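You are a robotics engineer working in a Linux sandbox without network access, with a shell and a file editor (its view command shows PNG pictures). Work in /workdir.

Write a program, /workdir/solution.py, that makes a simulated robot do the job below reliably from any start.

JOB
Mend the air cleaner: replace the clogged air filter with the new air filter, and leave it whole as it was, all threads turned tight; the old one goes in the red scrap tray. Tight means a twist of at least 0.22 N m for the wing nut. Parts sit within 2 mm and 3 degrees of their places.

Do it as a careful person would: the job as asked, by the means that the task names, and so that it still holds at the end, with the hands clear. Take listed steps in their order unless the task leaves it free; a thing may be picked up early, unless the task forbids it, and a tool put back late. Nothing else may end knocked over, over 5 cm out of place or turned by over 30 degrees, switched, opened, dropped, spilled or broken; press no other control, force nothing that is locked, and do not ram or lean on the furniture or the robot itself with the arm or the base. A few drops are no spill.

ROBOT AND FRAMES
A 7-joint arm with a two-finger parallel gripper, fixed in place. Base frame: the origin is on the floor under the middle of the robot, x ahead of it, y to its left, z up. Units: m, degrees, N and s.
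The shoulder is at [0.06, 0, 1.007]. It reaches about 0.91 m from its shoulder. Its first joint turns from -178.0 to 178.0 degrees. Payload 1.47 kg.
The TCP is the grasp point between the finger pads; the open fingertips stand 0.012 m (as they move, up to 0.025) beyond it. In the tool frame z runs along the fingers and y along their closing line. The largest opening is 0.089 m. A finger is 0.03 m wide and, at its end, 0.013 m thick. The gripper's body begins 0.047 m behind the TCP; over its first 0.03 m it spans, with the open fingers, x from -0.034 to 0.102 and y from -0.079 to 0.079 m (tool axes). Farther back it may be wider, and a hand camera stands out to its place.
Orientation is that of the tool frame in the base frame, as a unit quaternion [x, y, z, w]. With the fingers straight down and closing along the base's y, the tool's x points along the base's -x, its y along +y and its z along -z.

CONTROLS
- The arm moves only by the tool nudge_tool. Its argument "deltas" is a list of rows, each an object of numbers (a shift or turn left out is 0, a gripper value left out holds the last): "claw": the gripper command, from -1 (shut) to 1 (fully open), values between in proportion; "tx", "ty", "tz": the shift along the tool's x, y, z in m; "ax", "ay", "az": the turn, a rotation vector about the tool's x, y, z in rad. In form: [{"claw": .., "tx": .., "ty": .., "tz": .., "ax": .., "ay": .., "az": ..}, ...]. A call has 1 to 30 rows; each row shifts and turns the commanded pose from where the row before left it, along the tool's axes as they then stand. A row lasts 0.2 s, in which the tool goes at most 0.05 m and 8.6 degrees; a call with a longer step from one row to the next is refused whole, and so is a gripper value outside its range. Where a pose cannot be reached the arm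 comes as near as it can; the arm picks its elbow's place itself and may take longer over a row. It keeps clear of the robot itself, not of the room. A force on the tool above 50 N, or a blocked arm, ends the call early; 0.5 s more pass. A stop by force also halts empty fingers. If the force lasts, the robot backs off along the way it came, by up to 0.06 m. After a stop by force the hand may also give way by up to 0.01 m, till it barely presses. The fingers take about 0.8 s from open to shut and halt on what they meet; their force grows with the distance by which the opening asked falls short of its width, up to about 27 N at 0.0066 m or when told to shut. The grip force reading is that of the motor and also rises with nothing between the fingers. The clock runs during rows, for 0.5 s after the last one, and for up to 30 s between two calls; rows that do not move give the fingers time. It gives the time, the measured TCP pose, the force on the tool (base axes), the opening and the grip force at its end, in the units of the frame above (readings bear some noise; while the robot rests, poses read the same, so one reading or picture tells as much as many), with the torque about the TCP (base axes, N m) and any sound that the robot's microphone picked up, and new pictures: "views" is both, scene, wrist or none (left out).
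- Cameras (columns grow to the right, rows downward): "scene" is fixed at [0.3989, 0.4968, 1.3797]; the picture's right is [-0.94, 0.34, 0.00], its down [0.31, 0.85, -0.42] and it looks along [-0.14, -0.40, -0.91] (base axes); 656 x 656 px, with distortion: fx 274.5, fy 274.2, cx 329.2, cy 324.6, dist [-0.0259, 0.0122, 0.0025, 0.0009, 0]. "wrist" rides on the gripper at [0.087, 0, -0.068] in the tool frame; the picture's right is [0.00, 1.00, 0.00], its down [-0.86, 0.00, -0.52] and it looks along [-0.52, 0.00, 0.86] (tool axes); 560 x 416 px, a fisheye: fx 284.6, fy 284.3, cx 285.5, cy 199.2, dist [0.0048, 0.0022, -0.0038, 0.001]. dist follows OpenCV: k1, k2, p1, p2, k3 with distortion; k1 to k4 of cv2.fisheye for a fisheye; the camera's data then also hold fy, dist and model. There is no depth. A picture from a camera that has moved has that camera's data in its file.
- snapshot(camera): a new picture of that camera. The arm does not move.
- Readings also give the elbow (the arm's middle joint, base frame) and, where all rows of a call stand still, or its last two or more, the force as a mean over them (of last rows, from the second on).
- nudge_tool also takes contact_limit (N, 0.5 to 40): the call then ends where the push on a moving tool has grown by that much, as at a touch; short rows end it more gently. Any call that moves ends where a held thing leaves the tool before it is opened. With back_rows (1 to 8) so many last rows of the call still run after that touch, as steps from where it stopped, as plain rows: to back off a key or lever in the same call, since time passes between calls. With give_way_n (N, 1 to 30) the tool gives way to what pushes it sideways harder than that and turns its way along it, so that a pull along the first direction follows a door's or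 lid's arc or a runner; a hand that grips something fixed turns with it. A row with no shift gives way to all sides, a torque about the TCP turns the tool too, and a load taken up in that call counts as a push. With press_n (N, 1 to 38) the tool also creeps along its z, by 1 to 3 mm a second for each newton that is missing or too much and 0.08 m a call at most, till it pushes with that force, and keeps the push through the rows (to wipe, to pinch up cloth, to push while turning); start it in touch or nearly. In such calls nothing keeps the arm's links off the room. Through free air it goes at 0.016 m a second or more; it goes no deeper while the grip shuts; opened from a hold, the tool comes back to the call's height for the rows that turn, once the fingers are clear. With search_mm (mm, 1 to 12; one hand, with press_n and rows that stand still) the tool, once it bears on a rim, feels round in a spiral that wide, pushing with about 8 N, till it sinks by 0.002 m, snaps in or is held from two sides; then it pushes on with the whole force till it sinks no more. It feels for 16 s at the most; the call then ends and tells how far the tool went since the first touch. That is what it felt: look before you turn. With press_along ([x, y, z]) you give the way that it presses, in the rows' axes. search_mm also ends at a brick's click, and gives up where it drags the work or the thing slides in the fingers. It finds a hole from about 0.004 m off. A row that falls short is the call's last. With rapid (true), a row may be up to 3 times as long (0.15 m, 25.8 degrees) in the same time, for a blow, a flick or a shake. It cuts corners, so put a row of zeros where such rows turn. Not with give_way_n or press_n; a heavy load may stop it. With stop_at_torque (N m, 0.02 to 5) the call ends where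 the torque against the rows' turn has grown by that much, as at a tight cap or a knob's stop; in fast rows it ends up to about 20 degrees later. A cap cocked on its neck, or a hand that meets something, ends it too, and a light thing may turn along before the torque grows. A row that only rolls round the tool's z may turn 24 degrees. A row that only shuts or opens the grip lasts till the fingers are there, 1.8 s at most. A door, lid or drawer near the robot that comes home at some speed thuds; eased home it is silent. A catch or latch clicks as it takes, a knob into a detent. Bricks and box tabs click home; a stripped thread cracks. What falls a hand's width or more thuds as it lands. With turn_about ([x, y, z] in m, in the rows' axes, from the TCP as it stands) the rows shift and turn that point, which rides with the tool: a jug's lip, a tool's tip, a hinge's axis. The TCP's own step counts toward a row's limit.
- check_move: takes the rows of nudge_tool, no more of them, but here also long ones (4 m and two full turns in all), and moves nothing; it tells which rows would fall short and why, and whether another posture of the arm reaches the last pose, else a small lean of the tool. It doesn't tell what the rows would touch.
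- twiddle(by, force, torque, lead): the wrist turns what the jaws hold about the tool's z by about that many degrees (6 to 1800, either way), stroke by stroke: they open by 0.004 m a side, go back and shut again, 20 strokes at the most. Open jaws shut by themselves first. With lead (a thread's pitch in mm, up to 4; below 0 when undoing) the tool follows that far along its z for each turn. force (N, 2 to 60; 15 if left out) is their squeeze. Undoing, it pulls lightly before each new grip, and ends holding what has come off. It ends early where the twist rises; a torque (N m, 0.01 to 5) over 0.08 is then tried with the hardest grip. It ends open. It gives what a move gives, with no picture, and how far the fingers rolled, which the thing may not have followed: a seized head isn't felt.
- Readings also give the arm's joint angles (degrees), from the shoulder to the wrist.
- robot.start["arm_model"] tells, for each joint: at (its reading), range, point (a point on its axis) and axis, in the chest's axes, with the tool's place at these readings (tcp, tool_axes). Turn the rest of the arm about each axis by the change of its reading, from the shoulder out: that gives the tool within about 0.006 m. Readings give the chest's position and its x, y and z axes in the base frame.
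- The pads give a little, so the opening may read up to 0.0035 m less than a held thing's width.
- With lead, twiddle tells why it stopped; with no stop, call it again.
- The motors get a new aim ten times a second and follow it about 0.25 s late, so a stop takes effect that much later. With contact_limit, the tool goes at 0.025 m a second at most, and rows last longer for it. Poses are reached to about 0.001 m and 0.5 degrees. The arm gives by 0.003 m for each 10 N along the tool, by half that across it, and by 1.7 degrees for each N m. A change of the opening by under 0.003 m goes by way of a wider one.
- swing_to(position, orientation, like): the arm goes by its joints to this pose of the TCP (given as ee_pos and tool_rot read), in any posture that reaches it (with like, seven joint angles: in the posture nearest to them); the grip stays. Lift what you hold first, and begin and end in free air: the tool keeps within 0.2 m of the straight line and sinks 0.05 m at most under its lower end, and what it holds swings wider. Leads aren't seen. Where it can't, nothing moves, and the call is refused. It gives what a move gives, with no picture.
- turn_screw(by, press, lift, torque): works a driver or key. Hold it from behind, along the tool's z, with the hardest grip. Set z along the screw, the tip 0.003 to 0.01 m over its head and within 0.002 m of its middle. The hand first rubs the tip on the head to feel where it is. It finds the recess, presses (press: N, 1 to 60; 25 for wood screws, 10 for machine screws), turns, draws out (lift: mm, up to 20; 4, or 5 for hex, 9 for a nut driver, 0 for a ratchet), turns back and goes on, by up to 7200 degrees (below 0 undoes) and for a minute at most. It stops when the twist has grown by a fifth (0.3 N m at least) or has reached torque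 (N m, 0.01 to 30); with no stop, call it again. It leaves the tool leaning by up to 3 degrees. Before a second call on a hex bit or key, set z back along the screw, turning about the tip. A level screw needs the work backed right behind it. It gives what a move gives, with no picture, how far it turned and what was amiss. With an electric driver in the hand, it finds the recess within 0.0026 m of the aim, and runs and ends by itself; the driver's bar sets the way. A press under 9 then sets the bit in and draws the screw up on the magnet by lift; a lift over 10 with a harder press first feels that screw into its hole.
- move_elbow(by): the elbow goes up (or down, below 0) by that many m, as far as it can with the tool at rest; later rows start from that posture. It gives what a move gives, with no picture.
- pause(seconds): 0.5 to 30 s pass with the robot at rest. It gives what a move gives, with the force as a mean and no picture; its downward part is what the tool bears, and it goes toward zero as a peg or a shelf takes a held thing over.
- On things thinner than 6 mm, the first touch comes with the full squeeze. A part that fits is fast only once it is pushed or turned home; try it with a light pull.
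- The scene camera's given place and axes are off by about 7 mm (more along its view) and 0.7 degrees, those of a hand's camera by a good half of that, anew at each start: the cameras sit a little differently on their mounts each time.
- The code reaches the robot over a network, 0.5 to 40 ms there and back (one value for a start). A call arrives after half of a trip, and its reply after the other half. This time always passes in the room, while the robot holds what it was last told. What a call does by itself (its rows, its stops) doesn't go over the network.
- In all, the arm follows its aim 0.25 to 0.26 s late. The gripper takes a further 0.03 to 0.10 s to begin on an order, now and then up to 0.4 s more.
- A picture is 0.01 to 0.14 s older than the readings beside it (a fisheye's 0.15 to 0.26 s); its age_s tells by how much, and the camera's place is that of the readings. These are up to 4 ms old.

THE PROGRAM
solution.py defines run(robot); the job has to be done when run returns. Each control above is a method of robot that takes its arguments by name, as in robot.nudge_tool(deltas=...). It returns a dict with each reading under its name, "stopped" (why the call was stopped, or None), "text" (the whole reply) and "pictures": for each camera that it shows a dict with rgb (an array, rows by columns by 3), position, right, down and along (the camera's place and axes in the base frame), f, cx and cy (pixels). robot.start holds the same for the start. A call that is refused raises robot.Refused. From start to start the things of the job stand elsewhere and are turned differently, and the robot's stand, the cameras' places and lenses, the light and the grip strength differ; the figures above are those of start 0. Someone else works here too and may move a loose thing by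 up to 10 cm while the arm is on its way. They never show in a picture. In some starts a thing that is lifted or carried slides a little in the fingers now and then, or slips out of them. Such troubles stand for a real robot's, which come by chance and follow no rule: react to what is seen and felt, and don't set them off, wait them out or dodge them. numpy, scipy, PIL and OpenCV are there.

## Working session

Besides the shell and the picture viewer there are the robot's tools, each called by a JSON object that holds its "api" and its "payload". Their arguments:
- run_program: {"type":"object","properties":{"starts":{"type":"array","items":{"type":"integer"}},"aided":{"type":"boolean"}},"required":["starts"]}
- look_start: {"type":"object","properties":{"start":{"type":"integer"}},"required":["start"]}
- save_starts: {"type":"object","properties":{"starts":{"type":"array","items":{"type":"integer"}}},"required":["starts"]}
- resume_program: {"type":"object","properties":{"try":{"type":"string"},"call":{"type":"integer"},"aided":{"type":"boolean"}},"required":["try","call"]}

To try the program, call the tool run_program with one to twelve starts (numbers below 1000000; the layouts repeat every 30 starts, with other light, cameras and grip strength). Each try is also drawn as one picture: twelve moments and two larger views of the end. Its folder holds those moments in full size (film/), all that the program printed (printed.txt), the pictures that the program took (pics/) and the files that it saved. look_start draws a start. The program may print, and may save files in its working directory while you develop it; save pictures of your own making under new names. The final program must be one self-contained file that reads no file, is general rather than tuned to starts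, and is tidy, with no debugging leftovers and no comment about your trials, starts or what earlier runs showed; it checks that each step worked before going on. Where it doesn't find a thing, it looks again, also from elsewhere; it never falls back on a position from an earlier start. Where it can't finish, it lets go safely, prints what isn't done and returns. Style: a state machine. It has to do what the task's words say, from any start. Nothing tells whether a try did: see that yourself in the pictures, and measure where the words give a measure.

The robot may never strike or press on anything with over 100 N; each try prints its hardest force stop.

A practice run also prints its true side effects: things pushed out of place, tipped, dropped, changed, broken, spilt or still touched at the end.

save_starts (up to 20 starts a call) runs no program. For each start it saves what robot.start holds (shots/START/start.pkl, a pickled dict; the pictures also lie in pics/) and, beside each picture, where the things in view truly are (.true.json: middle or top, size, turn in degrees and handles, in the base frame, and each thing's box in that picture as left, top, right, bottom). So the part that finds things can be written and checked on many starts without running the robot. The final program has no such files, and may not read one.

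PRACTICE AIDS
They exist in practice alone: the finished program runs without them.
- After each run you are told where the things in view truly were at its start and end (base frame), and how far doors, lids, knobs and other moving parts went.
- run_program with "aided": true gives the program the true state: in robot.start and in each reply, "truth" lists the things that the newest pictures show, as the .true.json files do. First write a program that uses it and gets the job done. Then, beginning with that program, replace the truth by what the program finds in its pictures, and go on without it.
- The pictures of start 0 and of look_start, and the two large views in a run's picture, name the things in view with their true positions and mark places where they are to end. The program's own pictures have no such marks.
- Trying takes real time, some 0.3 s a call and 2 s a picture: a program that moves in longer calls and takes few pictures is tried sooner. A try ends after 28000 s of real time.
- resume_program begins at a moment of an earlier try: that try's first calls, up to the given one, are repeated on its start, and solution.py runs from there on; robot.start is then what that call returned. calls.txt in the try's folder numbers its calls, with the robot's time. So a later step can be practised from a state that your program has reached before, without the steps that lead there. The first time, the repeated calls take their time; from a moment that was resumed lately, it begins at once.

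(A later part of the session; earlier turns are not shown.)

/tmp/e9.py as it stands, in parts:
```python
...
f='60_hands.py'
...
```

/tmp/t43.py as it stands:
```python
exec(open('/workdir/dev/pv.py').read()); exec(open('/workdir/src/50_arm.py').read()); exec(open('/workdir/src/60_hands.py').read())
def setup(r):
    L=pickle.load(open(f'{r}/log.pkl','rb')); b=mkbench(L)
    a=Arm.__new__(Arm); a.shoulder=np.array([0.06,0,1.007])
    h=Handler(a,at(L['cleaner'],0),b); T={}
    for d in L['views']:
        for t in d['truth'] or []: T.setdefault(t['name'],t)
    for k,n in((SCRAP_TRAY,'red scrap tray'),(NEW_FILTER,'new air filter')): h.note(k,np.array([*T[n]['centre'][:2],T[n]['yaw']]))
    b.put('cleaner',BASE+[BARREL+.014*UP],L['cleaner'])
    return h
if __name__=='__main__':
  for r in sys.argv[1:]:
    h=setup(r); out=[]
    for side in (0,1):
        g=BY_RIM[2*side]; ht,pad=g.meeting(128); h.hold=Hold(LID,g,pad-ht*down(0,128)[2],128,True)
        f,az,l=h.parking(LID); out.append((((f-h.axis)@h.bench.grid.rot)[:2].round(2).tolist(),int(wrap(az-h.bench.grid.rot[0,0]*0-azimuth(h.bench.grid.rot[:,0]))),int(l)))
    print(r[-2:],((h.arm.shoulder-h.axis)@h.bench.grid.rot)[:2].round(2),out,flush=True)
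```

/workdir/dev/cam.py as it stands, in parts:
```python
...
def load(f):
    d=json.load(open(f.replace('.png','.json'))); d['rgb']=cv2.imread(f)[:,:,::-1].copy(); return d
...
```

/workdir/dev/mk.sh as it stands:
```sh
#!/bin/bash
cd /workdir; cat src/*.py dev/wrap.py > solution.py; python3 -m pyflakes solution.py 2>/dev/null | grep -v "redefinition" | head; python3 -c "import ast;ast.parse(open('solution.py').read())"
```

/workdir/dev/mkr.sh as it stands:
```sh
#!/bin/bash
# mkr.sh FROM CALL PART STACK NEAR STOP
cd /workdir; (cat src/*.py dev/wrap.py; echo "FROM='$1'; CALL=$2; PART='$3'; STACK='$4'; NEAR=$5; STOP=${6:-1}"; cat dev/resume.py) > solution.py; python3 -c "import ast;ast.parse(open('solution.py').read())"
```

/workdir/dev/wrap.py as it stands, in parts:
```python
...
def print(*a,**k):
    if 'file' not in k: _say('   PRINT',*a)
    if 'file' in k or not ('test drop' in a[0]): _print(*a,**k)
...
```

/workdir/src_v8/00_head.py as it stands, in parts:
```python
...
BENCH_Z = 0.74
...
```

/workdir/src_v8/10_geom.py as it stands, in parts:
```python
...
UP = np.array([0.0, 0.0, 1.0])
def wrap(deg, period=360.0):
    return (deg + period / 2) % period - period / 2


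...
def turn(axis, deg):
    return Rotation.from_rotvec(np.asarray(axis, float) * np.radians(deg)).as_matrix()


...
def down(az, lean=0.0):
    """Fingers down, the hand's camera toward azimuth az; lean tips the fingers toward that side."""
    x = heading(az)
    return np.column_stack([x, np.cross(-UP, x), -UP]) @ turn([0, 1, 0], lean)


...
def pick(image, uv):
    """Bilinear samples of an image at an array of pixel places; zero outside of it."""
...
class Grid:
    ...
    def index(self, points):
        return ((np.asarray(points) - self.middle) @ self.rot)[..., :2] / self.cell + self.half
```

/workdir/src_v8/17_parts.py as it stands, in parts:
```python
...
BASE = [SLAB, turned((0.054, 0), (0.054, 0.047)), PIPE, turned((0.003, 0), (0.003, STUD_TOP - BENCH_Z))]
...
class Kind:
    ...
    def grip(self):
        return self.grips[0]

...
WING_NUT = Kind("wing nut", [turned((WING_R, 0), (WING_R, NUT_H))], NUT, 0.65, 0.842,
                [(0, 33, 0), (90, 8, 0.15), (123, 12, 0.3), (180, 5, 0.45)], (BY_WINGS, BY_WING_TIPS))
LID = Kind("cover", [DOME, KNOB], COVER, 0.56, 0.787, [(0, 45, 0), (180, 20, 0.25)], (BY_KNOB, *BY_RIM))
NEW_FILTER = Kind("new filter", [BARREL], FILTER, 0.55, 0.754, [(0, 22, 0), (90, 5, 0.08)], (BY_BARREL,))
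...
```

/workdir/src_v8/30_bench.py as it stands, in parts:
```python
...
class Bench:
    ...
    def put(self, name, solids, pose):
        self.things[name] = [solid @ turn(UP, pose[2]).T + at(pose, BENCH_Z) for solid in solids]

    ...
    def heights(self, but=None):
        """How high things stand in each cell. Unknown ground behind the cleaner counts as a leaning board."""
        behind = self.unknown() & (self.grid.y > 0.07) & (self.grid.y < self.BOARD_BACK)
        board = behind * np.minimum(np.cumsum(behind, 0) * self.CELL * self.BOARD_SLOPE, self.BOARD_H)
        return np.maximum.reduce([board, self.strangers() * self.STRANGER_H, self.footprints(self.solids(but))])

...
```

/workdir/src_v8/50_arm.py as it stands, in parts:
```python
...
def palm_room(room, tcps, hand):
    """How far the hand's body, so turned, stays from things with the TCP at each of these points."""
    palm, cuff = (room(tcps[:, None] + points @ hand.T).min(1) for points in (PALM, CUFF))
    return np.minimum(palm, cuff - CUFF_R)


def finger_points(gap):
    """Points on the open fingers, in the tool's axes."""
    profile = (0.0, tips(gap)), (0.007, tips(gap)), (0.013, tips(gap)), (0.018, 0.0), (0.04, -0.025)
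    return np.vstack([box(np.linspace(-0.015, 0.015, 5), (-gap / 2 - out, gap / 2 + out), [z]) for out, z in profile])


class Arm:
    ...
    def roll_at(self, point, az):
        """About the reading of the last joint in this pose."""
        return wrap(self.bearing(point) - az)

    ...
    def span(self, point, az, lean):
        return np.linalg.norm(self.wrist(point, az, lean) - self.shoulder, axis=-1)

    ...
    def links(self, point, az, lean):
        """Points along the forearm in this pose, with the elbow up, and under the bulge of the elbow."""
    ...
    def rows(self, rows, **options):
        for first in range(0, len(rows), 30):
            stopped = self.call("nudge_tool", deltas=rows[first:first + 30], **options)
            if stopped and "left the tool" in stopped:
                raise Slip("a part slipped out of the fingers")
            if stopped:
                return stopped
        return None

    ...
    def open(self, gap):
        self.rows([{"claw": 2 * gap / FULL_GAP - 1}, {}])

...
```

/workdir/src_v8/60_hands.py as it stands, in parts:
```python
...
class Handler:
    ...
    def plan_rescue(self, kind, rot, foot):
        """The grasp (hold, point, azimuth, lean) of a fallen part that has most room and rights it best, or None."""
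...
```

View /tmp/ends.png

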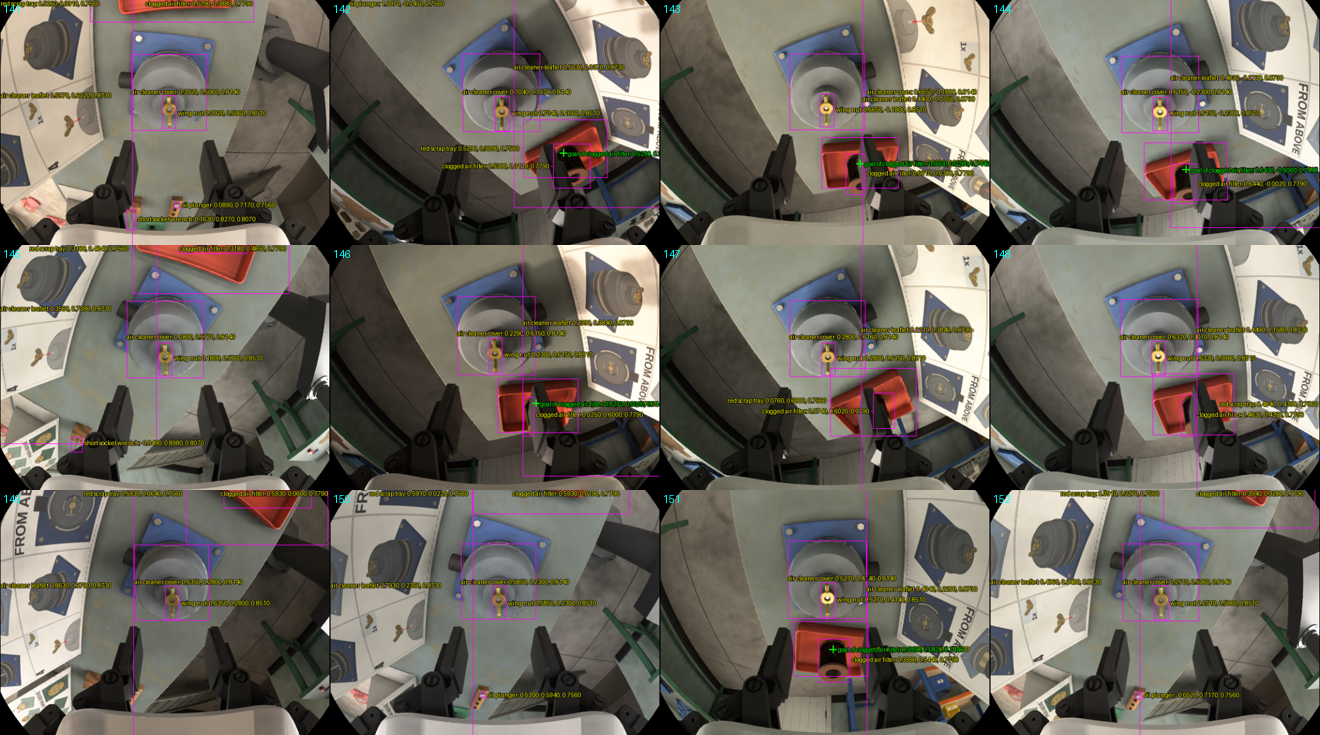

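{"api": "run_program", "payload": {"starts": [153,154,155,156,157,158,159,160,161]}}

```text
start 153: the program ran to its end; ended at 684 s after 411 calls; force stops 0; side effects: none; picture: runs/054_start153/film.png
truly, at the start (base frame, m): new air filter middle [0.373, 0.597, 0.775], turned 151.0 degrees; air cleaner cover middle [0.23, 0.615, 0.814], turned 180.0 degrees; wing nut middle [0.23, 0.615, 0.851], turned 180.0 degrees; scrap top [0.03, 0.621, 0.744], turned 168.0 degrees; air cleaner leaflet middle [0.23, 0.374, 0.873], turned 180.0 degrees; short socket wrench middle [0.62, 0.55, 0.807], turned -90.0 degrees
truly, at the end (base frame, m): air cleaner cover middle [0.23, 0.615, 0.814], turned -180.0 degrees; wing nut middle [0.23, 0.615, 0.851], turned -20.0 degrees; clogged air filter middle [0.029, 0.621, 0.779], turned 165.0 degrees; scrap top [0.03, 0.621, 0.744], turned 168.0 degrees; air cleaner leaflet middle [0.23, 0.374, 0.873], turned 180.0 degrees; red scrap tray middle [0.03, 0.621, 0.756], turned 168.0 degrees; short socket wrench middle [0.62, 0.55, 0.807], turned -90.0 degrees; oil plunger middle [0.594, 0.68, 0.756], turned 180.0 degrees
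The air cleaner is mended.

start 154: the program ran to its end; ended at 622 s after 361 calls; force stops 0; side effects: none; picture: runs/054_start154/film.png
truly, at the start (base frame, m): new air filter middle [0.193, 0.538, 0.775], turned -105.0 degrees; air cleaner cover middle [0.322, 0.435, 0.814], turned -45.0 degrees; wing nut middle [0.322, 0.435, 0.851], turned -45.0 degrees; scrap top [0.437, 0.285, 0.744], turned -43.0 degrees
truly, at the end (base frame, m): air cleaner cover middle [0.322, 0.434, 0.814], turned -45.0 degrees; wing nut middle [0.322, 0.435, 0.851], turned -35.0 degrees; clogged air filter middle [0.44, 0.286, 0.779], turned -30.0 degrees; scrap top [0.437, 0.285, 0.744], turned -43.0 degrees; air cleaner leaflet middle [0.423, 0.61, 0.873], turned -47.0 degrees; red scrap tray middle [0.437, 0.285, 0.756], turned -43.0 degrees; short socket wrench middle [0.092, 0.757, 0.807], turned 45.0 degrees; oil plunger middle [0.019, 0.646, 0.756], turned -45.0 degrees; rotor screw middle [-0.008, 0.673, 0.755], turned -45.0 degrees
The air cleaner is mended.

start 155: the program ran to its end; ended at 626 s after 374 calls; force stops 0; side effects: none; picture: runs/054_start155/film.png
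truly, at the start (base frame, m): new air filter middle [0.645, 0.305, 0.775], turned 160.0 degrees; air cleaner cover middle [0.527, 0.414, 0.814], turned 135.0 degrees; wing nut middle [0.527, 0.414, 0.851], turned 135.0 degrees; scrap top [0.422, 0.554, 0.744], turned 148.0 degrees; air cleaner leaflet middle [0.357, 0.244, 0.873], turned 135.0 degrees; red scrap tray middle [0.422, 0.554, 0.756], turned 148.0 degrees
truly, at the end (base frame, m): air cleaner cover middle [0.527, 0.413, 0.814], turned 138.0 degrees; wing nut middle [0.527, 0.414, 0.851], turned -52.0 degrees; clogged air filter middle [0.422, 0.554, 0.779], turned 150.0 degrees; scrap top [0.422, 0.554, 0.744], turned 148.0 degrees; red scrap tray middle [0.422, 0.554, 0.756], turned 148.0 degrees; air cleaner leaflet middle [0.357, 0.244, 0.873], turned 135.0 degrees; short socket wrench middle [0.757, 0.092, 0.807], turned -135.0 degrees
The air cleaner is mended.

start 156: the program ran to its end; ended at 681 s after 419 calls; force stops 0; side effects: none; picture: runs/054_start156/film.png
truly, at the start (base frame, m): new air filter middle [0.769, 0.02, 0.775], turned 178.0 degrees; air cleaner cover middle [0.704, 0.166, 0.814], turned 135.0 degrees; wing nut middle [0.704, 0.166, 0.851], turned 135.0 degrees; scrap top [0.583, 0.284, 0.744], turned 122.0 degrees
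truly, at the end (base frame, m): air cleaner cover middle [0.704, 0.167, 0.814], turned 135.0 degrees; wing nut middle [0.704, 0.166, 0.851], turned -82.0 degrees; clogged air filter middle [0.58, 0.285, 0.779], turned 150.0 degrees; air cleaner leaflet middle [0.562, -0.017, 0.873], turned 135.0 degrees; red scrap tray middle [0.583, 0.284, 0.756], turned 122.0 degrees; oil plunger middle [1.007, -0.045, 0.756], turned 135.0 degrees
The air cleaner is mended.

start 157: the program ran to its end; ended at 1097 s after 556 calls; force stops 0; side effects: none; picture: runs/054_start157/film.png
truly, at the start (base frame, m): new air filter middle [0.687, -0.44, 0.775], turned 115.0 degrees; air cleaner cover middle [0.615, -0.28, 0.814], turned 90.0 degrees; wing nut middle [0.615, -0.28, 0.851], turned 90.0 degrees; scrap top [0.607, -0.099, 0.744], turned 100.0 degrees; red scrap tray middle [0.607, -0.099, 0.756], turned 100.0 degrees
truly, at the end (base frame, m): air cleaner cover middle [0.615, -0.28, 0.814], turned 87.0 degrees; wing nut middle [0.615, -0.28, 0.851], turned -120.0 degrees; clogged air filter middle [0.609, -0.097, 0.779], turned 120.0 degrees; scrap top [0.607, -0.099, 0.744], turned 100.0 degrees; red scrap tray middle [0.607, -0.099, 0.756], turned 100.0 degrees; air cleaner leaflet middle [0.395, -0.394, 0.873], turned 88.0 degrees; short socket wrench middle [0.55, -0.67, 0.807], turned 180.0 degrees; oil plunger middle [0.68, -0.644, 0.756], turned 90.0 degrees; rotor screw middle [0.68, -0.682, 0.755], turned 90.0 degrees
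start_nut: the fingers did not close on the wing nut
recover: the fingers struck something at the wing nut
recover: the fingers struck something at the wing nut
recover: the fingers struck something at the wing nut
recover: the fingers struck something at the wing nut
recover: the arm fell short of its aim
recover: the arm fell short of its aim
The air cleaner is mended.

start 158: the program ran to its end; ended at 651 s after 393 calls; force stops 0; side effects: none; picture: runs/054_start158/film.png
truly, at the start (base frame, m): new air filter middle [0.115, -0.68, 0.775], turned 25.0 degrees; air cleaner cover middle [0.272, -0.598, 0.814], turned 45.0 degrees; wing nut middle [0.272, -0.598, 0.851], turned 45.0 degrees; scrap top [0.401, -0.449, 0.744], turned 61.0 degrees; red scrap tray middle [0.401, -0.449, 0.756], turned 61.0 degrees
truly, at the end (base frame, m): air cleaner cover middle [0.273, -0.597, 0.814], turned 41.0 degrees; wing nut middle [0.272, -0.598, 0.851], turned -168.0 degrees; clogged air filter middle [0.402, -0.45, 0.779], turned 60.0 degrees; scrap top [0.401, -0.449, 0.744], turned 61.0 degrees; air cleaner leaflet middle [0.111, -0.429, 0.873], turned 46.0 degrees; red scrap tray middle [0.401, -0.449, 0.756], turned 61.0 degrees; oil plunger middle [0.061, -0.901, 0.756], turned 45.0 degrees
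The air cleaner is mended.

start 159: the program ran to its end; ended at 680 s after 416 calls; force stops 0; side effects: none; picture: runs/054_start159/film.png
truly, at the start (base frame, m): new air filter middle [0.71, -0.389, 0.775], turned -12.0 degrees; air cleaner cover middle [0.615, -0.23, 0.814], turned 90.0 degrees; wing nut middle [0.615, -0.23, 0.851], turned 90.0 degrees; scrap top [0.622, -0.03, 0.744], turned 108.0 degrees; air cleaner leaflet middle [0.388, -0.243, 0.873], turned 88.0 degrees; short socket wrench middle [0.55, -0.62, 0.807], turned 180.0 degrees
truly, at the end (base frame, m): air cleaner cover middle [0.615, -0.231, 0.814], turned 90.0 degrees; wing nut middle [0.615, -0.23, 0.851], turned -116.0 degrees; clogged air filter middle [0.616, -0.023, 0.779], turned 75.0 degrees; scrap top [0.622, -0.03, 0.744], turned 108.0 degrees; air cleaner leaflet middle [0.388, -0.243, 0.873], turned 88.0 degrees; red scrap tray middle [0.622, -0.03, 0.756], turned 108.0 degrees; short socket wrench middle [0.55, -0.62, 0.807], turned 180.0 degrees
The air cleaner is mended.

start 160: the program ran to its end; ended at 670 s after 378 calls; force stops 0; side effects: none; picture: runs/054_start160/film.png
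truly, at the start (base frame, m): new air filter middle [0.783, 0.119, 0.775], turned -130.0 degrees; air cleaner cover middle [0.668, 0.202, 0.814], turned 135.0 degrees; wing nut middle [0.668, 0.202, 0.851], turned 135.0 degrees; scrap top [0.537, 0.325, 0.744], turned 146.0 degrees; air cleaner leaflet middle [0.491, 0.051, 0.873], turned 137.0 degrees
truly, at the end (base frame, m): air cleaner cover middle [0.669, 0.202, 0.814], turned 137.0 degrees; wing nut middle [0.668, 0.202, 0.851], turned 105.0 degrees; clogged air filter middle [0.538, 0.327, 0.779], turned 165.0 degrees; scrap top [0.537, 0.325, 0.744], turned 146.0 degrees; air cleaner leaflet middle [0.491, 0.051, 0.873], turned 137.0 degrees; red scrap tray middle [0.537, 0.325, 0.756], turned 146.0 degrees
start_nut: a part slipped out of the fingers
The air cleaner is mended.

start 161: the program ran to its end; ended at 632 s after 373 calls; force stops 0; side effects: none; picture: runs/054_start161/film.png
truly, at the start (base frame, m): new air filter middle [0.401, 0.614, 0.775], turned -28.0 degrees; air cleaner cover middle [0.23, 0.615, 0.814], turned 180.0 degrees; wing nut middle [0.23, 0.615, 0.851], turned 180.0 degrees; scrap top [0.051, 0.606, 0.744], turned -175.0 degrees
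truly, at the end (base frame, m): air cleaner cover middle [0.23, 0.616, 0.814], turned -180.0 degrees; wing nut middle [0.23, 0.615, 0.851], turned -15.0 degrees; clogged air filter middle [0.051, 0.609, 0.779], turned -135.0 degrees; scrap top [0.051, 0.606, 0.744], turned -175.0 degrees; air cleaner leaflet middle [0.23, 0.374, 0.873], turned 180.0 degrees; red scrap tray middle [0.051, 0.606, 0.756], turned -175.0 degrees; short socket wrench middle [0.62, 0.55, 0.807], turned -90.0 degrees; oil plunger middle [0.594, 0.68, 0.756], turned 180.0 degrees
The air cleaner is mended.
```

{"api": "run_program", "payload": {"starts": [162,163,164,165,166,167,168,169,170]}}

```text
start 162: the program ran to its end; ended at 661 s after 407 calls; force stops 0; side effects: none; picture: runs/055_start162/film.png
truly, at the start (base frame, m): new air filter middle [0.112, 0.572, 0.775], turned 168.0 degrees; air cleaner cover middle [0.32, 0.535, 0.814], turned 0.0 degrees; wing nut middle [0.32, 0.535, 0.851], turned 0.0 degrees; scrap top [0.504, 0.507, 0.744], turned -2.0 degrees
truly, at the end (base frame, m): air cleaner cover middle [0.32, 0.535, 0.814], turned 1.0 degrees; wing nut middle [0.32, 0.535, 0.851], turned 150.0 degrees; clogged air filter middle [0.505, 0.506, 0.779], turned 0.0 degrees; scrap top [0.504, 0.507, 0.744], turned -2.0 degrees; air cleaner leaflet middle [0.326, 0.766, 0.873], turned -1.0 degrees; red scrap tray middle [0.504, 0.507, 0.756], turned -2.0 degrees; short socket wrench middle [-0.07, 0.6, 0.807], turned 90.0 degrees; oil plunger middle [-0.044, 0.47, 0.756], turned 0.0 degrees; rotor screw middle [-0.082, 0.47, 0.755], turned 0.0 degrees
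The air cleaner is mended.

start 163: the program ran to its end; ended at 651 s after 389 calls; force stops 0; side effects: none; picture: runs/055_start163/film.png
truly, at the start (base frame, m): new air filter middle [0.77, 0.1, 0.775], turned -166.0 degrees; air cleaner cover middle [0.633, 0.308, 0.814], turned 135.0 degrees; wing nut middle [0.633, 0.308, 0.851], turned 135.0 degrees; scrap top [0.505, 0.421, 0.744], turned 124.0 degrees
truly, at the end (base frame, m): air cleaner cover middle [0.632, 0.308, 0.814], turned 136.0 degrees; wing nut middle [0.633, 0.308, 0.851], turned -66.0 degrees; clogged air filter middle [0.505, 0.423, 0.779], turned 120.0 degrees; scrap top [0.505, 0.421, 0.744], turned 124.0 degrees; air cleaner leaflet middle [0.481, 0.146, 0.873], turned 136.0 degrees; red scrap tray middle [0.505, 0.421, 0.756], turned 124.0 degrees; short socket wrench middle [0.863, -0.014, 0.807], turned -135.0 degrees
The air cleaner is mended.

start 164: the program ran to its end; ended at 615 s after 367 calls; force stops 0; side effects: none; picture: runs/055_start164/film.png
truly, at the start (base frame, m): new air filter middle [0.603, -0.36, 0.775], turned 55.0 degrees; air cleaner cover middle [0.665, -0.18, 0.814], turned 90.0 degrees; wing nut middle [0.665, -0.18, 0.851], turned 90.0 degrees; scrap top [0.644, -0.011, 0.744], turned 109.0 degrees; air cleaner leaflet middle [0.424, -0.18, 0.873], turned 90.0 degrees; red scrap tray middle [0.644, -0.011, 0.756], turned 109.0 degrees
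truly, at the end (base frame, m): air cleaner cover middle [0.664, -0.18, 0.814], turned 92.0 degrees; wing nut middle [0.665, -0.18, 0.851], turned -108.0 degrees; clogged air filter middle [0.644, -0.01, 0.779], turned 90.0 degrees; scrap top [0.644, -0.011, 0.744], turned 109.0 degrees; red scrap tray middle [0.644, -0.011, 0.756], turned 109.0 degrees; air cleaner leaflet middle [0.424, -0.18, 0.873], turned 90.0 degrees; short socket wrench middle [0.6, -0.57, 0.807], turned 180.0 degrees
The air cleaner is mended.

start 165: the program ran to its end; ended at 649 s after 400 calls; force stops 0; side effects: none; picture: runs/055_start165/film.png
truly, at the start (base frame, m): new air filter middle [0.749, 0.038, 0.775], turned -130.0 degrees; air cleaner cover middle [0.668, 0.202, 0.814], turned 135.0 degrees; wing nut middle [0.668, 0.202, 0.851], turned 135.0 degrees; scrap top [0.538, 0.35, 0.744], turned 126.0 degrees; air cleaner leaflet middle [0.526, 0.0, 0.873], turned 135.0 degrees
truly, at the end (base frame, m): air cleaner cover middle [0.668, 0.201, 0.814], turned 134.0 degrees; wing nut middle [0.668, 0.202, 0.851], turned -76.0 degrees; clogged air filter middle [0.539, 0.351, 0.779], turned 180.0 degrees; scrap top [0.538, 0.35, 0.744], turned 126.0 degrees; air cleaner leaflet middle [0.526, 0.0, 0.873], turned 135.0 degrees; red scrap tray middle [0.538, 0.35, 0.756], turned 126.0 degrees
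The air cleaner is mended.

start 166: the program ran to its end; ended at 711 s after 424 calls; force stops 0; side effects: none; picture: runs/055_start166/film.png
truly, at the start (base frame, m): new air filter middle [0.776, 0.123, 0.775], turned -172.0 degrees; air cleaner cover middle [0.668, 0.202, 0.814], turned 135.0 degrees; wing nut middle [0.668, 0.202, 0.851], turned 135.0 degrees; scrap top [0.543, 0.362, 0.744], turned 123.0 degrees; air cleaner leaflet middle [0.453, 0.096, 0.873], turned 132.0 degrees
truly, at the end (base frame, m): air cleaner cover middle [0.669, 0.201, 0.814], turned 135.0 degrees; wing nut middle [0.668, 0.202, 0.851], turned 105.0 degrees; clogged air filter middle [0.545, 0.364, 0.779], turned 75.0 degrees; air cleaner leaflet middle [0.453, 0.096, 0.873], turned 132.0 degrees; red scrap tray middle [0.543, 0.362, 0.756], turned 123.0 degrees
start_nut: a part slipped out of the fingers
The air cleaner is mended.

start 167: the program ran to its end; ended at 685 s after 398 calls; force stops 0; side effects: none; picture: runs/055_start167/film.png
truly, at the start (base frame, m): new air filter middle [0.385, 0.587, 0.775], turned 12.0 degrees; air cleaner cover middle [0.435, 0.38, 0.814], turned -90.0 degrees; wing nut middle [0.435, 0.38, 0.851], turned -90.0 degrees; scrap top [0.426, 0.178, 0.744], turned -96.0 degrees; red scrap tray middle [0.426, 0.178, 0.756], turned -96.0 degrees
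truly, at the end (base frame, m): air cleaner cover middle [0.435, 0.381, 0.814], turned -35.0 degrees; wing nut middle [0.435, 0.38, 0.851], turned -47.0 degrees; clogged air filter middle [0.426, 0.176, 0.779], turned -90.0 degrees; scrap top [0.426, 0.178, 0.744], turned -96.0 degrees; air cleaner leaflet middle [0.67, 0.381, 0.873], turned -89.0 degrees; red scrap tray middle [0.426, 0.178, 0.756], turned -96.0 degrees; short socket wrench middle [0.5, 0.77, 0.807], turned 0.0 degrees
fit_cover: the cover is not in the fingers
The air cleaner is mended.

start 168: the program ran to its end; ended at 605 s after 354 calls; force stops 0; side effects: none; picture: runs/055_start168/film.png
truly, at the start (base frame, m): new air filter middle [0.439, 0.531, 0.775], turned 166.0 degrees; air cleaner cover middle [0.435, 0.28, 0.814], turned -90.0 degrees; wing nut middle [0.435, 0.28, 0.851], turned -90.0 degrees; scrap top [0.453, 0.074, 0.744], turned -82.0 degrees
truly, at the end (base frame, m): air cleaner cover middle [0.436, 0.28, 0.814], turned -76.0 degrees; wing nut middle [0.435, 0.28, 0.851], turned -57.0 degrees; clogged air filter middle [0.455, 0.07, 0.779], turned -90.0 degrees; scrap top [0.453, 0.074, 0.744], turned -82.0 degrees; air cleaner leaflet middle [0.67, 0.277, 0.873], turned -88.0 degrees; red scrap tray middle [0.453, 0.074, 0.756], turned -82.0 degrees; short socket wrench middle [0.5, 0.67, 0.807], turned 0.0 degrees; oil plunger middle [0.37, 0.644, 0.756], turned -90.0 degrees; rotor screw middle [0.37, 0.682, 0.755], turned -90.0 degrees
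The air cleaner is mended.

start 169: the program ran to its end; ended at 675 s after 397 calls; force stops 0; side effects: none; picture: runs/055_start169/film.png
truly, at the start (base frame, m): new air filter middle [0.678, -0.25, 0.775], turned 22.0 degrees; air cleaner cover middle [0.506, -0.463, 0.814], turned -135.0 degrees; wing nut middle [0.506, -0.463, 0.851], turned -135.0 degrees; scrap top [0.381, -0.592, 0.744], turned -133.0 degrees
truly, at the end (base frame, m): air cleaner cover middle [0.505, -0.463, 0.814], turned -136.0 degrees; wing nut middle [0.506, -0.463, 0.851], turned 41.0 degrees; clogged air filter middle [0.378, -0.593, 0.779], turned -133.0 degrees; scrap top [0.381, -0.592, 0.744], turned -133.0 degrees; air cleaner leaflet middle [0.667, -0.617, 0.873], turned -137.0 degrees; red scrap tray middle [0.381, -0.592, 0.756], turned -133.0 degrees; short socket wrench middle [0.827, -0.233, 0.807], turned -45.0 degrees; oil plunger middle [0.717, -0.16, 0.756], turned -135.0 degrees
unscrew: the wing nut is not in the fingers
fit_filter: a part slipped out of the fingers
The air cleaner is mended.

start 170: the program ran to its end; ended at 644 s after 387 calls; force stops 0; side effects: none; picture: runs/055_start170/film.png
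truly, at the start (base frame, m): new air filter middle [0.594, -0.424, 0.775], turned 137.0 degrees; air cleaner cover middle [0.615, -0.28, 0.814], turned 90.0 degrees; wing nut middle [0.615, -0.28, 0.851], turned 90.0 degrees; scrap top [0.655, -0.105, 0.744], turned 97.0 degrees; air cleaner leaflet middle [0.394, -0.211, 0.873], turned 92.0 degrees
truly, at the end (base frame, m): air cleaner cover middle [0.614, -0.28, 0.814], turned 86.0 degrees; wing nut middle [0.615, -0.28, 0.851], turned -121.0 degrees; clogged air filter middle [0.654, -0.103, 0.779], turned 90.0 degrees; scrap top [0.655, -0.105, 0.744], turned 97.0 degrees; air cleaner leaflet middle [0.394, -0.211, 0.873], turned 92.0 degrees; red scrap tray middle [0.655, -0.105, 0.756], turned 97.0 degrees; short socket wrench middle [0.55, -0.67, 0.807], turned 180.0 degrees
The air cleaner is mended.
```

```bash
cd /workdir; ls runs/054_start157/pics | grep wrist.png | tr '\n' ' ' | sed 's/_wrist.png//g'; echo; cat runs/054_start157/printed.txt | head -3; python3 - <<'E'
import json,glob
fs=sorted(glob.glob('/workdir/runs/054_start157/pics/*_wrist.json'))
print(json.load(open(fs[40])).keys())
print(' '.join(f"{f[-14:-11]}:{[round(x*1e3) for x in json.load(open(f))['position']]}".replace(' ','') for f in fs[36:]))
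E
```

```text
000 005 008 011 013 016 018 021 024 148 153 155 163 173 177 179 181 188 197 201 205 207 213 217 221 227 230 232 235 242 250 252 263 266 268 270 276 281 285 288 302 305 307 324 326 328 346 348 350 367 370 372 388 390 392 408 410 412 429 431 433 445 449 451 458 460 462 464 468 470 478 482 486 488 503 613 
start_nut: the fingers did not close on the wing nut
recover: the fingers struck something at the wing nut
recover: the fingers struck something at the wing nut
dict_keys(['position', 'right', 'down', 'along', 'f', 'cx', 'cy', 'fy', 'dist', 'model', 'age_s'])
276:[693,-259,937] 281:[699,-257,1008] 285:[556,-496,954] 288:[557,-497,887] 302:[593,-473,1052] 305:[681,-459,1039] 307:[668,-368,1053] 324:[588,-450,1033] 326:[687,-414,1034] 328:[680,-309,1034] 346:[586,-448,1032] 348:[689,-412,1034] 350:[680,-309,1033] 367:[680,-307,1035] 370:[689,-411,1032] 372:[588,-447,1034] 388:[589,-444,1034] 390:[688,-408,1033] 392:[681,-306,1035] 408:[679,-300,1033] 410:[689,-406,1035] 412:[589,-442,1033] 429:[680,-301,1033] 431:[688,-406,1033] 433:[589,-441,1035] 445:[558,-469,932] 449:[569,-494,958] 451:[568,-496,860] 458:[590,-472,1046] 460:[680,-450,1041] 462:[672,-357,1047] 464:[684,-224,1009] 468:[576,-484,952] 470:[574,-484,888] 478:[574,-485,844] 482:[574,-484,975] 486:[581,-199,973] 488:[581,-199,966] 503:[531,-298,982] 613:[571,-354,984]
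```

```bash
cd /workdir; python3 - <<'E'
from PIL import Image,ImageDraw
ids=[179,285,288,305,326,348,370,390,410,431,449,460]; W,H=336,250
m=Image.new('RGB',(W*4,H*3))
for i,k in enumerate(ids):
    im=Image.open(f'/workdir/runs/054_start157/pics/{k}_wrist.png').convert('RGB').crop((112,40,448,290)); ImageDraw.Draw(im).text((3,3),str(k),fill='cyan'); m.paste(im,(i%4*W,i//4*H))
m.save('/tmp/m.png')
E
```

```text
(no output)
```

View /tmp/m.png

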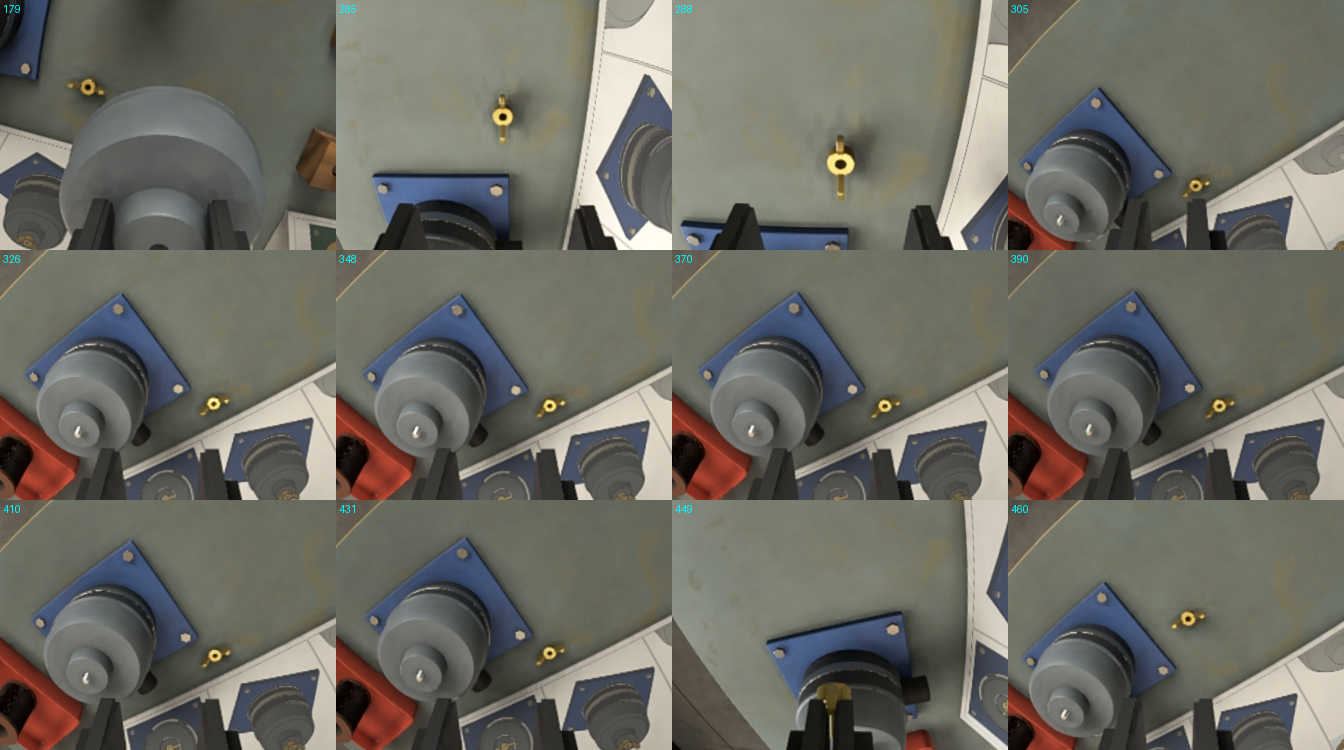

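```bash
cd /workdir; dev/mk.sh
```

```text
(no output)
```

{"api": "run_program", "payload": {"starts": [157], "aided": true}}

```text
start 157: the program ran to its end; ended at 645 s after 381 calls; force stops 0; side effects: none; picture: runs/056_start157/film.png
truly, at the start (base frame, m): new air filter middle [0.687, -0.44, 0.775], turned 115.0 degrees; air cleaner cover middle [0.615, -0.28, 0.814], turned 90.0 degrees; wing nut middle [0.615, -0.28, 0.851], turned 90.0 degrees; scrap top [0.607, -0.099, 0.744], turned 100.0 degrees; red scrap tray middle [0.607, -0.099, 0.756], turned 100.0 degrees
truly, at the end (base frame, m): air cleaner cover middle [0.615, -0.28, 0.814], turned 89.0 degrees; wing nut middle [0.615, -0.28, 0.851], turned -121.0 degrees; clogged air filter middle [0.61, -0.097, 0.779], turned 90.0 degrees; scrap top [0.607, -0.099, 0.744], turned 100.0 degrees; red scrap tray middle [0.607, -0.099, 0.756], turned 100.0 degrees; air cleaner leaflet middle [0.395, -0.394, 0.873], turned 88.0 degrees; short socket wrench middle [0.55, -0.67, 0.807], turned 180.0 degrees; oil plunger middle [0.68, -0.644, 0.756], turned 90.0 degrees; rotor screw middle [0.68, -0.682, 0.755], turned 90.0 degrees
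The air cleaner is mended.
```

```bash
cd /workdir; cat dev/resume.py; grep -n "" runs/054_start157/calls.txt | awk '{print $2,$4}' | sed -n 225,275p | tr '\n' ';' | sed 's/nudge_tool/n/g'; grep -E "start_nut/pick" runs/056_start157/log.txt | head -12 | cut -c1-110
```

```text
# ---- practice: go on from a moment of an earlier try
_run0=run
class _Rb:
    def __init__(s,r): s.__dict__['r']=r; s.__dict__['start']=dict(r.start,**{'chest position':[0,0,1.007],'arm_model':{'point':[None,np.array([0.06,0,0])]}})
    def __getattr__(s,k): return getattr(s.r,k)
_jr=Job.run
def _jrun(self):
    L=_pk.load(open(f'/workdir/runs/{FROM}/log.pkl','rb')); self.arm.mount=L['mount']; self.cleaner=L['cleaner']
    axis=at(self.cleaner,0); b=Bench(axis,self.cleaner[2]); b.like,b.unlike=L['bench']; self.hands=h=Handler(self.arm,axis,b); T={}
    for d in L['views']:
        if d['call']<=CALL:
            for t in d['truth'] or []: T[t['name']]=t
    K={'red scrap tray':SCRAP_TRAY,'new air filter':NEW_FILTER,'air cleaner cover':LID,'wing nut':WING_NUT}
    self.part=eval(PART); self.stack=eval(STACK); self.tight_z=WING_NUT.seat+ON_HUB+0.001
    for n,k in K.items():
        if k not in self.stack and n in T: h.note(k,np.array([*T[n]['centre'][:2],T[n]['yaw']]))
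    h.places[self.part]=np.array(NEAR); self.restack(self.stack); _n[0]=CALL-1
    if OLD_FILTER not in self.stack and self.part is not OLD_FILTER: h.places[OLD_FILTER]=h.places[SCRAP_TRAY]; self.scrapped(np.eye(3),at(h.places[OLD_FILTER],TRAY_FLOOR))
    Job.survey=lambda s:'recover'
    if STOP:
        for st in set(NEXT_STEP.values()): setattr(Job,st,lambda s:'done')
    _jr(self)
Job.run=_jrun
def run(robot): _run0(_Rb(robot))
_rec=Job.recover; _cnt=[0]
def _rec2(self):
    _cnt[0]+=1
    if STOP and _cnt[0]>STOP: self.arm.look(); return 'done'
    return _rec(self)
Job.recover=_rec2
392.7 n;393.4 n;396.1 n;396.8 n;399.7 n;400.4 n;401.7 n;402.8 n;403.9 n;407.5 n;408.2 n;409.7 n;411.4 n;412.7 n;413.9 n;414.6 n;419.8 n;421.8 n;424.5 n;425.2 n;430.1 n;430.9 n;433.1 n;434.6 n;435.8 n;437.9 n;439.0 n;440.1 n;441.3 n;442.4 n;443.7 n;444.8 n;446.5 n;448.5 n;450.2 n;450.9 n;454.1 n;454.8 n;457.9 n;458.6 n;477.4 n;479.4 n;483.7 n;485.6 n;486.4 move_elbow;491.4 n;496.3 n;499.3 n;500.4 n;502.3 n;503.9 n;234 t=412.9 start_nut/pick/travel/go/go 17  p=[614.7 -278.2 940.2] az=-90.3 L=-0.0 gap=59.6 ff=0.0 F=[0.0 0.0 
235 t=414.8 start_nut/pick/travel/go/go 7  p=[556.0 -410.4 940.5] az=-89.9 L=-0.2 gap=59.6 ff=0.1 F=[-0.3 -0.3
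236 t=417.8 start_nut/pick/travel/feel 12 {'contact_limit': 5.0} p=[557.1 -409.0 885.1] az=-90.4 L=-0.1 gap=59
237 t=418.5 start_nut/pick/look 1 {'views': 'wrist'} p=[556.7 -409.1 884.9] az=-90.4 L=-0.1 gap=59.6 ff=0.1 F=
238 t=423.2 start_nut/pick/travel/feel 13 {'contact_limit': 5.0} p=[556.7 -412.5 819.1] az=-90.4 L=0.2 gap=59.
239 t=424.0 start_nut/pick/look 1 {'views': 'wrist'} p=[556.8 -412.5 819.6] az=-90.4 L=0.3 gap=59.6 ff=0.0 F=[
240 t=426.6 start_nut/pick/grasp/travel/go 3  p=[556.5 -409.6 814.8] az=-89.6 L=0.1 gap=59.6 ff=0.0 F=[0.2 -0.
241 t=427.9 start_nut/pick/grasp/open 2  p=[556.4 -409.7 814.8] az=-89.6 L=0.1 gap=16.2 ff=0.0 F=[-0.1 -0.0 -0
242 t=429.0 start_nut/pick/grasp/settle/go 3  p=[555.3 -410.1 802.3] az=-89.6 L=-0.3 gap=16.2 ff=0.1 F=[-0.1 -
243 t=430.1 start_nut/pick/grasp/settle 3  p=[555.8 -410.9 803.5] az=-89.6 L=-0.3 gap=16.2 ff=0.1 F=[-0.2 0.4 
244 t=432.3 start_nut/pick/grasp/feel 8 {'contact_limit': 3.0} p=[557.2 -410.9 775.8] az=-89.6 L=0.1 gap=16.2 
245 t=433.4 start_nut/pick/grasp/settle 3  p=[557.1 -410.9 776.0] az=-89.6 L=0.1 gap=16.2 ff=0.1 F=[0.1 -0.2 0
```

```bash
cd /workdir; sed -n 260p runs/054_start157/calls.txt; dev/mkr.sh 056_start157 260 WING_NUT '(NEW_FILTER,LID)' '[0.557,-0.411,0.74]' 4
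```

```text
260 450.9 s nudge_tool
```

{"api": "resume_program", "payload": {"try": "054_start157", "call": 260, "aided": true}}

```text
start 157: the program ran to its end; ended at 460 s after 6 calls; force stops 0; side effects: none; picture: runs/057_start157/film.png
truly, at the start (base frame, m): new air filter middle [0.687, -0.44, 0.775], turned 115.0 degrees; air cleaner cover middle [0.615, -0.28, 0.814], turned 90.0 degrees; wing nut middle [0.615, -0.28, 0.851], turned 90.0 degrees; scrap top [0.607, -0.099, 0.744], turned 100.0 degrees; red scrap tray middle [0.607, -0.099, 0.756], turned 100.0 degrees
truly, at the end (base frame, m): new air filter middle [0.657, -0.424, 0.775], turned 112.0 degrees; air cleaner cover middle [0.555, -0.501, 0.768], turned 90.0 degrees; wing nut middle [0.523, -0.368, 0.749], turned 88.0 degrees; clogged air filter middle [0.608, -0.097, 0.779], turned 120.0 degrees; scrap top [0.607, -0.099, 0.744], turned 100.0 degrees; air cleaner leaflet middle [0.395, -0.394, 0.873], turned 88.0 degrees; short socket wrench middle [0.55, -0.67, 0.807], turned 180.0 degrees; oil plunger middle [0.68, -0.644, 0.756], turned 90.0 degrees; rotor screw middle [0.68, -0.682, 0.755], turned 90.0 degrees; rotor screw middle [0.68, -0.718, 0.755], turned 90.0 degrees; red scrap tray middle [0.607, -0.099, 0.756], turned 100.0 degrees; rotor screw middle [0.68, -0.754, 0.755], turned 90.0 degrees
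The air cleaner is mended.
```

```bash
cd /workdir; cat dev/board.py | head -30; sed -n 1,22p /tmp/t77.py; python3 - <<'E'
import pickle
L=pickle.load(open('/workdir/runs/056_start157/log.pkl','rb'))
print([t for v in L['views'] for t in v['truth'] if 'leaflet' in t['name']][0])
E
```

```text
import pickle,sys,glob,numpy as np
for r in sys.argv[1:]:
    L=pickle.load(open(f'{r}/log.pkl','rb')); last={}; out=[]
    for d in L['views']:
        for t in d['truth'] or []:
            if t['name'] in('air cleaner leaflet','short socket wrench','oil plunger','red scrap tray'):
                c=np.array(t['centre']); n=t['name']
                if n in last and np.linalg.norm(c-last[n][0])>.0015: out.append(f"{n[-7:]} {last[n][1]}-{d['call']}: {np.linalg.norm(c-last[n][0])*1e3:.0f}mm")
                last[n]=(c,d['call'])
    if out: print(r[5:],out)
# offline chain simulation of righting the nut
exec(open('/tmp/t43.py').read().split("if __name__")[0])
import os,re
RUNS={}
for r in sorted(os.listdir('runs')):
    m=re.match(r'(036|046|043|042|041|025|022|023)_start(\d+)',r)
    if m and r!='046_start128' and os.path.exists(f'runs/{r}/log.pkl'): RUNS[int(m[2])%30]=r
def lying(c,toward,tilt):
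    rot=turn(UP,toward-90)@turn([1,0,0],-tilt); body=(np.vstack(NUT_SOLIDS)-WING_NUT.middle)@rot.T
    mid=at(c,BENCH_Z-body[:,2].min()); return rot,mid-rot@WING_NUT.middle
def chain(h,rot,foot,rng,verbose):
    steps=[]; h.tried.clear()
    for n in range(8):
        h.hold=None
        try: hold,tcp,az,lean=h.plan_rescue(WING_NUT,rot,foot)
        except TypeError: return steps+['X'+str(np.round((foot-h.axis)@h.bench.grid.rot*1e3))+str({getattr(k,'name',k):np.round((at(p,0)-h.axis)@h.bench.grid.rot*1e3)[:2] for k,p in h.places.items()})]
        h.tried[WING_NUT].append((tcp,down(az,lean)))
        H=down(az,lean); h.hold=hold; rel=H.T@rot; relf=H.T@(foot-tcp); h.arm.now={'finger_gap':0.017 if hold.top is not None or hold.lean==lean else 0.037}
        try: f,az2,lean2=h.parking(WING_NUT)
        except Trouble: return steps+['P']
        t2=h.tcp_for(f,az2,lean2); H2=down(az2,lean2); room=h.bench.room(h.bench.heights(WING_NUT))
        cl=min(palm_room(room,t2[None],H2)[0],room(t2+finger_points(.052)@H2.T).min()); lk=room(h.arm.links(t2,az2,lean2)).min()
{'name': 'air cleaner leaflet', 'centre': [0.395, -0.394, 0.873], 'size': [0.42, 0.193, 0.265], 'yaw': 88.0, 'tilt': 0, 'foot_top_z': [0.74, 1.005]}
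```

```bash
cd /workdir; cat /tmp/t43.py | sed -n '1,/if __name__/p' | head -30
```

```text
exec(open('/workdir/dev/pv.py').read()); exec(open('/workdir/src/50_arm.py').read()); exec(open('/workdir/src/60_hands.py').read())
def setup(r):
    L=pickle.load(open(f'{r}/log.pkl','rb')); b=mkbench(L)
    a=Arm.__new__(Arm); a.shoulder=np.array([0.06,0,1.007])
    h=Handler(a,at(L['cleaner'],0),b); T={}
    for d in L['views']:
        for t in d['truth'] or []: T.setdefault(t['name'],t)
    for k,n in((SCRAP_TRAY,'red scrap tray'),(NEW_FILTER,'new air filter')): h.note(k,np.array([*T[n]['centre'][:2],T[n]['yaw']]))
    b.put('cleaner',BASE+[BARREL+.014*UP],L['cleaner'])
    return h
if __name__=='__main__':
```

```bash
cd /workdir; cat > /tmp/t92.py <<'E'
exec(open('/tmp/t43.py').read().split("if __name__")[0])
h=setup('runs/056_start157'); b=h.bench; b.things.pop(NEW_FILTER)
b.put('cleaner',BASE+[s+(LID.seat-BENCH_Z)*UP for s in LID.solids],[*h.axis[:2],90])
H=b.heights(WING_NUT)
print('board model at y=-0.37:',[(x,round(float(pick(np.float32(H),b.grid.index(np.array([[x,-.37,0]])))[0]),3)) for x in (.51,.5,.49,.48,.46,.44,.42,.40,.36,.32)])
rot,foot=turn(UP,88),np.array([.523,-.368,.74]); a=h.arm
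room=b.room(H)
for k in range(8):
    hold,tcp,az,lean=h.plan_rescue(WING_NUT,rot,foot); hand=down(az,lean); h.tried[WING_NUT].append((tcp,hand))
    ready=tcp-.065*hand[:,2]; fp=tcp+finger_points(hold.grip.opening)@hand.T
    print(k,'grip',WING_NUT.grips.index(hold.grip),'against',round(hold.lean),'tcp',np.round(tcp*1e3),'az',round(wrap(az)),'lean',lean,'roll',round(float(a.roll_at(tcp,az))),'span',round(float(a.span(tcp,az,lean)),3),'palm',round(float(palm_room(room,tcp[None],hand)[0])*1e3),'fing',round(float(room(fp).min())*1e3),'links',round(float(room(a.links(tcp,az,lean)).min())*1e3))
E
python3 /tmp/t92.py; grep -n "" runs/054_start157/calls.txt | awk '{print $2,$4}' | sed -n 264,420p | tr '\n' ';' | sed 's/ nudge_tool//g'; ls runs/054_start157/film
```

```text
board model at y=-0.37: [(0.51, 0.0), (0.5, 0.0), (0.49, 0.0), (0.48, 0.02), (0.46, 0.06), (0.44, 0.1), (0.42, 0.14), (0.4, 0.18), (0.36, 0.26), (0.32, 0.27)]
0 grip 0 against -20 tcp [ 529. -375.  779.] az -77 lean -20.0 roll 38 span 0.596 palm 4 fing 13 links 77
1 grip 0 against 25 tcp [ 529. -377.  779.] az 103 lean 25.0 roll -142 span 0.616 palm 4 fing 14 links 59
2 grip 0 against -20 tcp [ 529. -375.  779.] az -77 lean -20.0 roll 38 span 0.596 palm 4 fing 13 links 77
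3 grip 0 against 25 tcp [ 529. -377.  779.] az 103 lean 25.0 roll -142 span 0.616 palm 4 fing 14 links 59
4 grip 0 against -20 tcp [ 529. -375.  779.] az -77 lean -20.0 roll 38 span 0.596 palm 4 fing 13 links 77
5 grip 0 against 25 tcp [ 529. -377.  779.] az 103 lean 25.0 roll -142 span 0.616 palm 4 fing 14 links 59
6 grip 0 against -20 tcp [ 529. -375.  779.] az -77 lean -20.0 roll 38 span 0.596 palm 4 fing 13 links 77
7 grip 0 against 25 tcp [ 529. -377.  779.] az 103 lean 25.0 roll -142 span 0.616 palm 4 fing 14 links 59
458.6;477.4;479.4;483.7;485.6;486.4 move_elbow;491.4;496.3;499.3;500.4;502.3;503.9;505.8;507.9;509.6;510.4;513.3;514.0;517.2;517.9;534.9;536.6;541.0;542.9;543.7 move_elbow;548.7;549.8;554.6;557.5;559.0;560.9;562.4;564.3;566.4;567.9;568.7;571.6;572.3;575.3;576.0;592.5;594.2;597.1;599.0;599.9 move_elbow;604.9;606.0;610.9;613.8;614.9;616.6;618.1;620.1;623.0;624.5;625.2;628.2;628.9;632.0;632.8;647.7;649.3;651.4;653.3;654.1 move_elbow;659.1;663.8;666.8;667.9;669.6;671.1;673.0;675.2;676.7;677.4;680.5;681.3;684.2;684.9;699.4;700.9;703.8;705.8;706.6 move_elbow;710.5;711.2;711.9;713.3;715.0;716.5;718.4;721.4;722.9;723.6;726.6;727.3;730.2;731.0;748.0;749.5;756.1;756.8;758.7;759.5 move_elbow;763.5;764.2;764.9;766.0;767.8;769.3;771.2;774.1;775.6;776.4;779.5;780.2;783.4;784.1;804.5;806.0;808.1;810.0;810.8 move_elbow;815.6;820.5;822.0;823.7;825.5;826.2;829.2;831.2;832.3;833.0;837.7;838.5;842.0;843.1;844.9;846.8;848.3;849.0;852.2;852.9;856.1;856.8;861.1;861.8;867.9;869.8;872.8;873.5;877.9;878.6;881.0;881.9;883.0;884.1;00_0s.png
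01_32s.png
02_83s.png
03_119s.png
04_165s.png
05_232s.png
06_365s.png
07_506s.png
08_628s.png
09_748s.png
10_942s.png
11_1097s.png
```

```bash
cd /workdir; cat > /tmp/t93.py <<'E'
import pickle,glob,numpy as np,re,collections
out=collections.defaultdict(list); n=0
for r in sorted(glob.glob('runs/0[2-5]*_start*')):
    if not re.match(r'runs/(022|023|025|036|046|049)',r): continue
    try: L=pickle.load(open(r+'/log.pkl','rb'))
    except Exception: continue
    if L['cleaner'] is None: continue
    n+=1; c=L['cleaner']; a=np.radians(c[2]); R=np.array([[np.cos(a),-np.sin(a)],[np.sin(a),np.cos(a)]]); last={}
    for v in L['views']:
        for t in v['truth'] or []:
            if t['name'] in('wing nut','air cleaner cover','new air filter','red scrap tray'):
                p=np.array(t['centre']); k=t['name']
                if k in last:
                    q,yaw=last[k]; d=np.linalg.norm(p-q)
                    if abs(p[2]-q[2])<.0015 and p[2]<.78 and d>.008 and abs((t['yaw']-yaw+180)%360-180)<25:
                        out[k].append((round(d*1e3),*np.round((p[:2]-c[:2])@R*1e3).astype(int).tolist()))
                last[k]=(p,t['yaw'])
print(n)
for k,v in out.items(): print(k,len(v),sorted(x[0] for x in v))
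print(sorted(out['wing nut'],key=lambda x:-x[2]))
E
python3 /tmp/t93.py
```

```text
71
new air filter 10 [52, 54, 54, 60, 68, 73, 76, 88, 90, 95]
wing nut 6 [11, 29, 51, 54, 62, 69]
air cleaner cover 6 [18, 59, 68, 73, 85, 89]
[(62, -117, 82), (11, -126, 67), (51, -151, 41), (54, 119, -51), (29, 241, -93), (69, 46, -101)]
```

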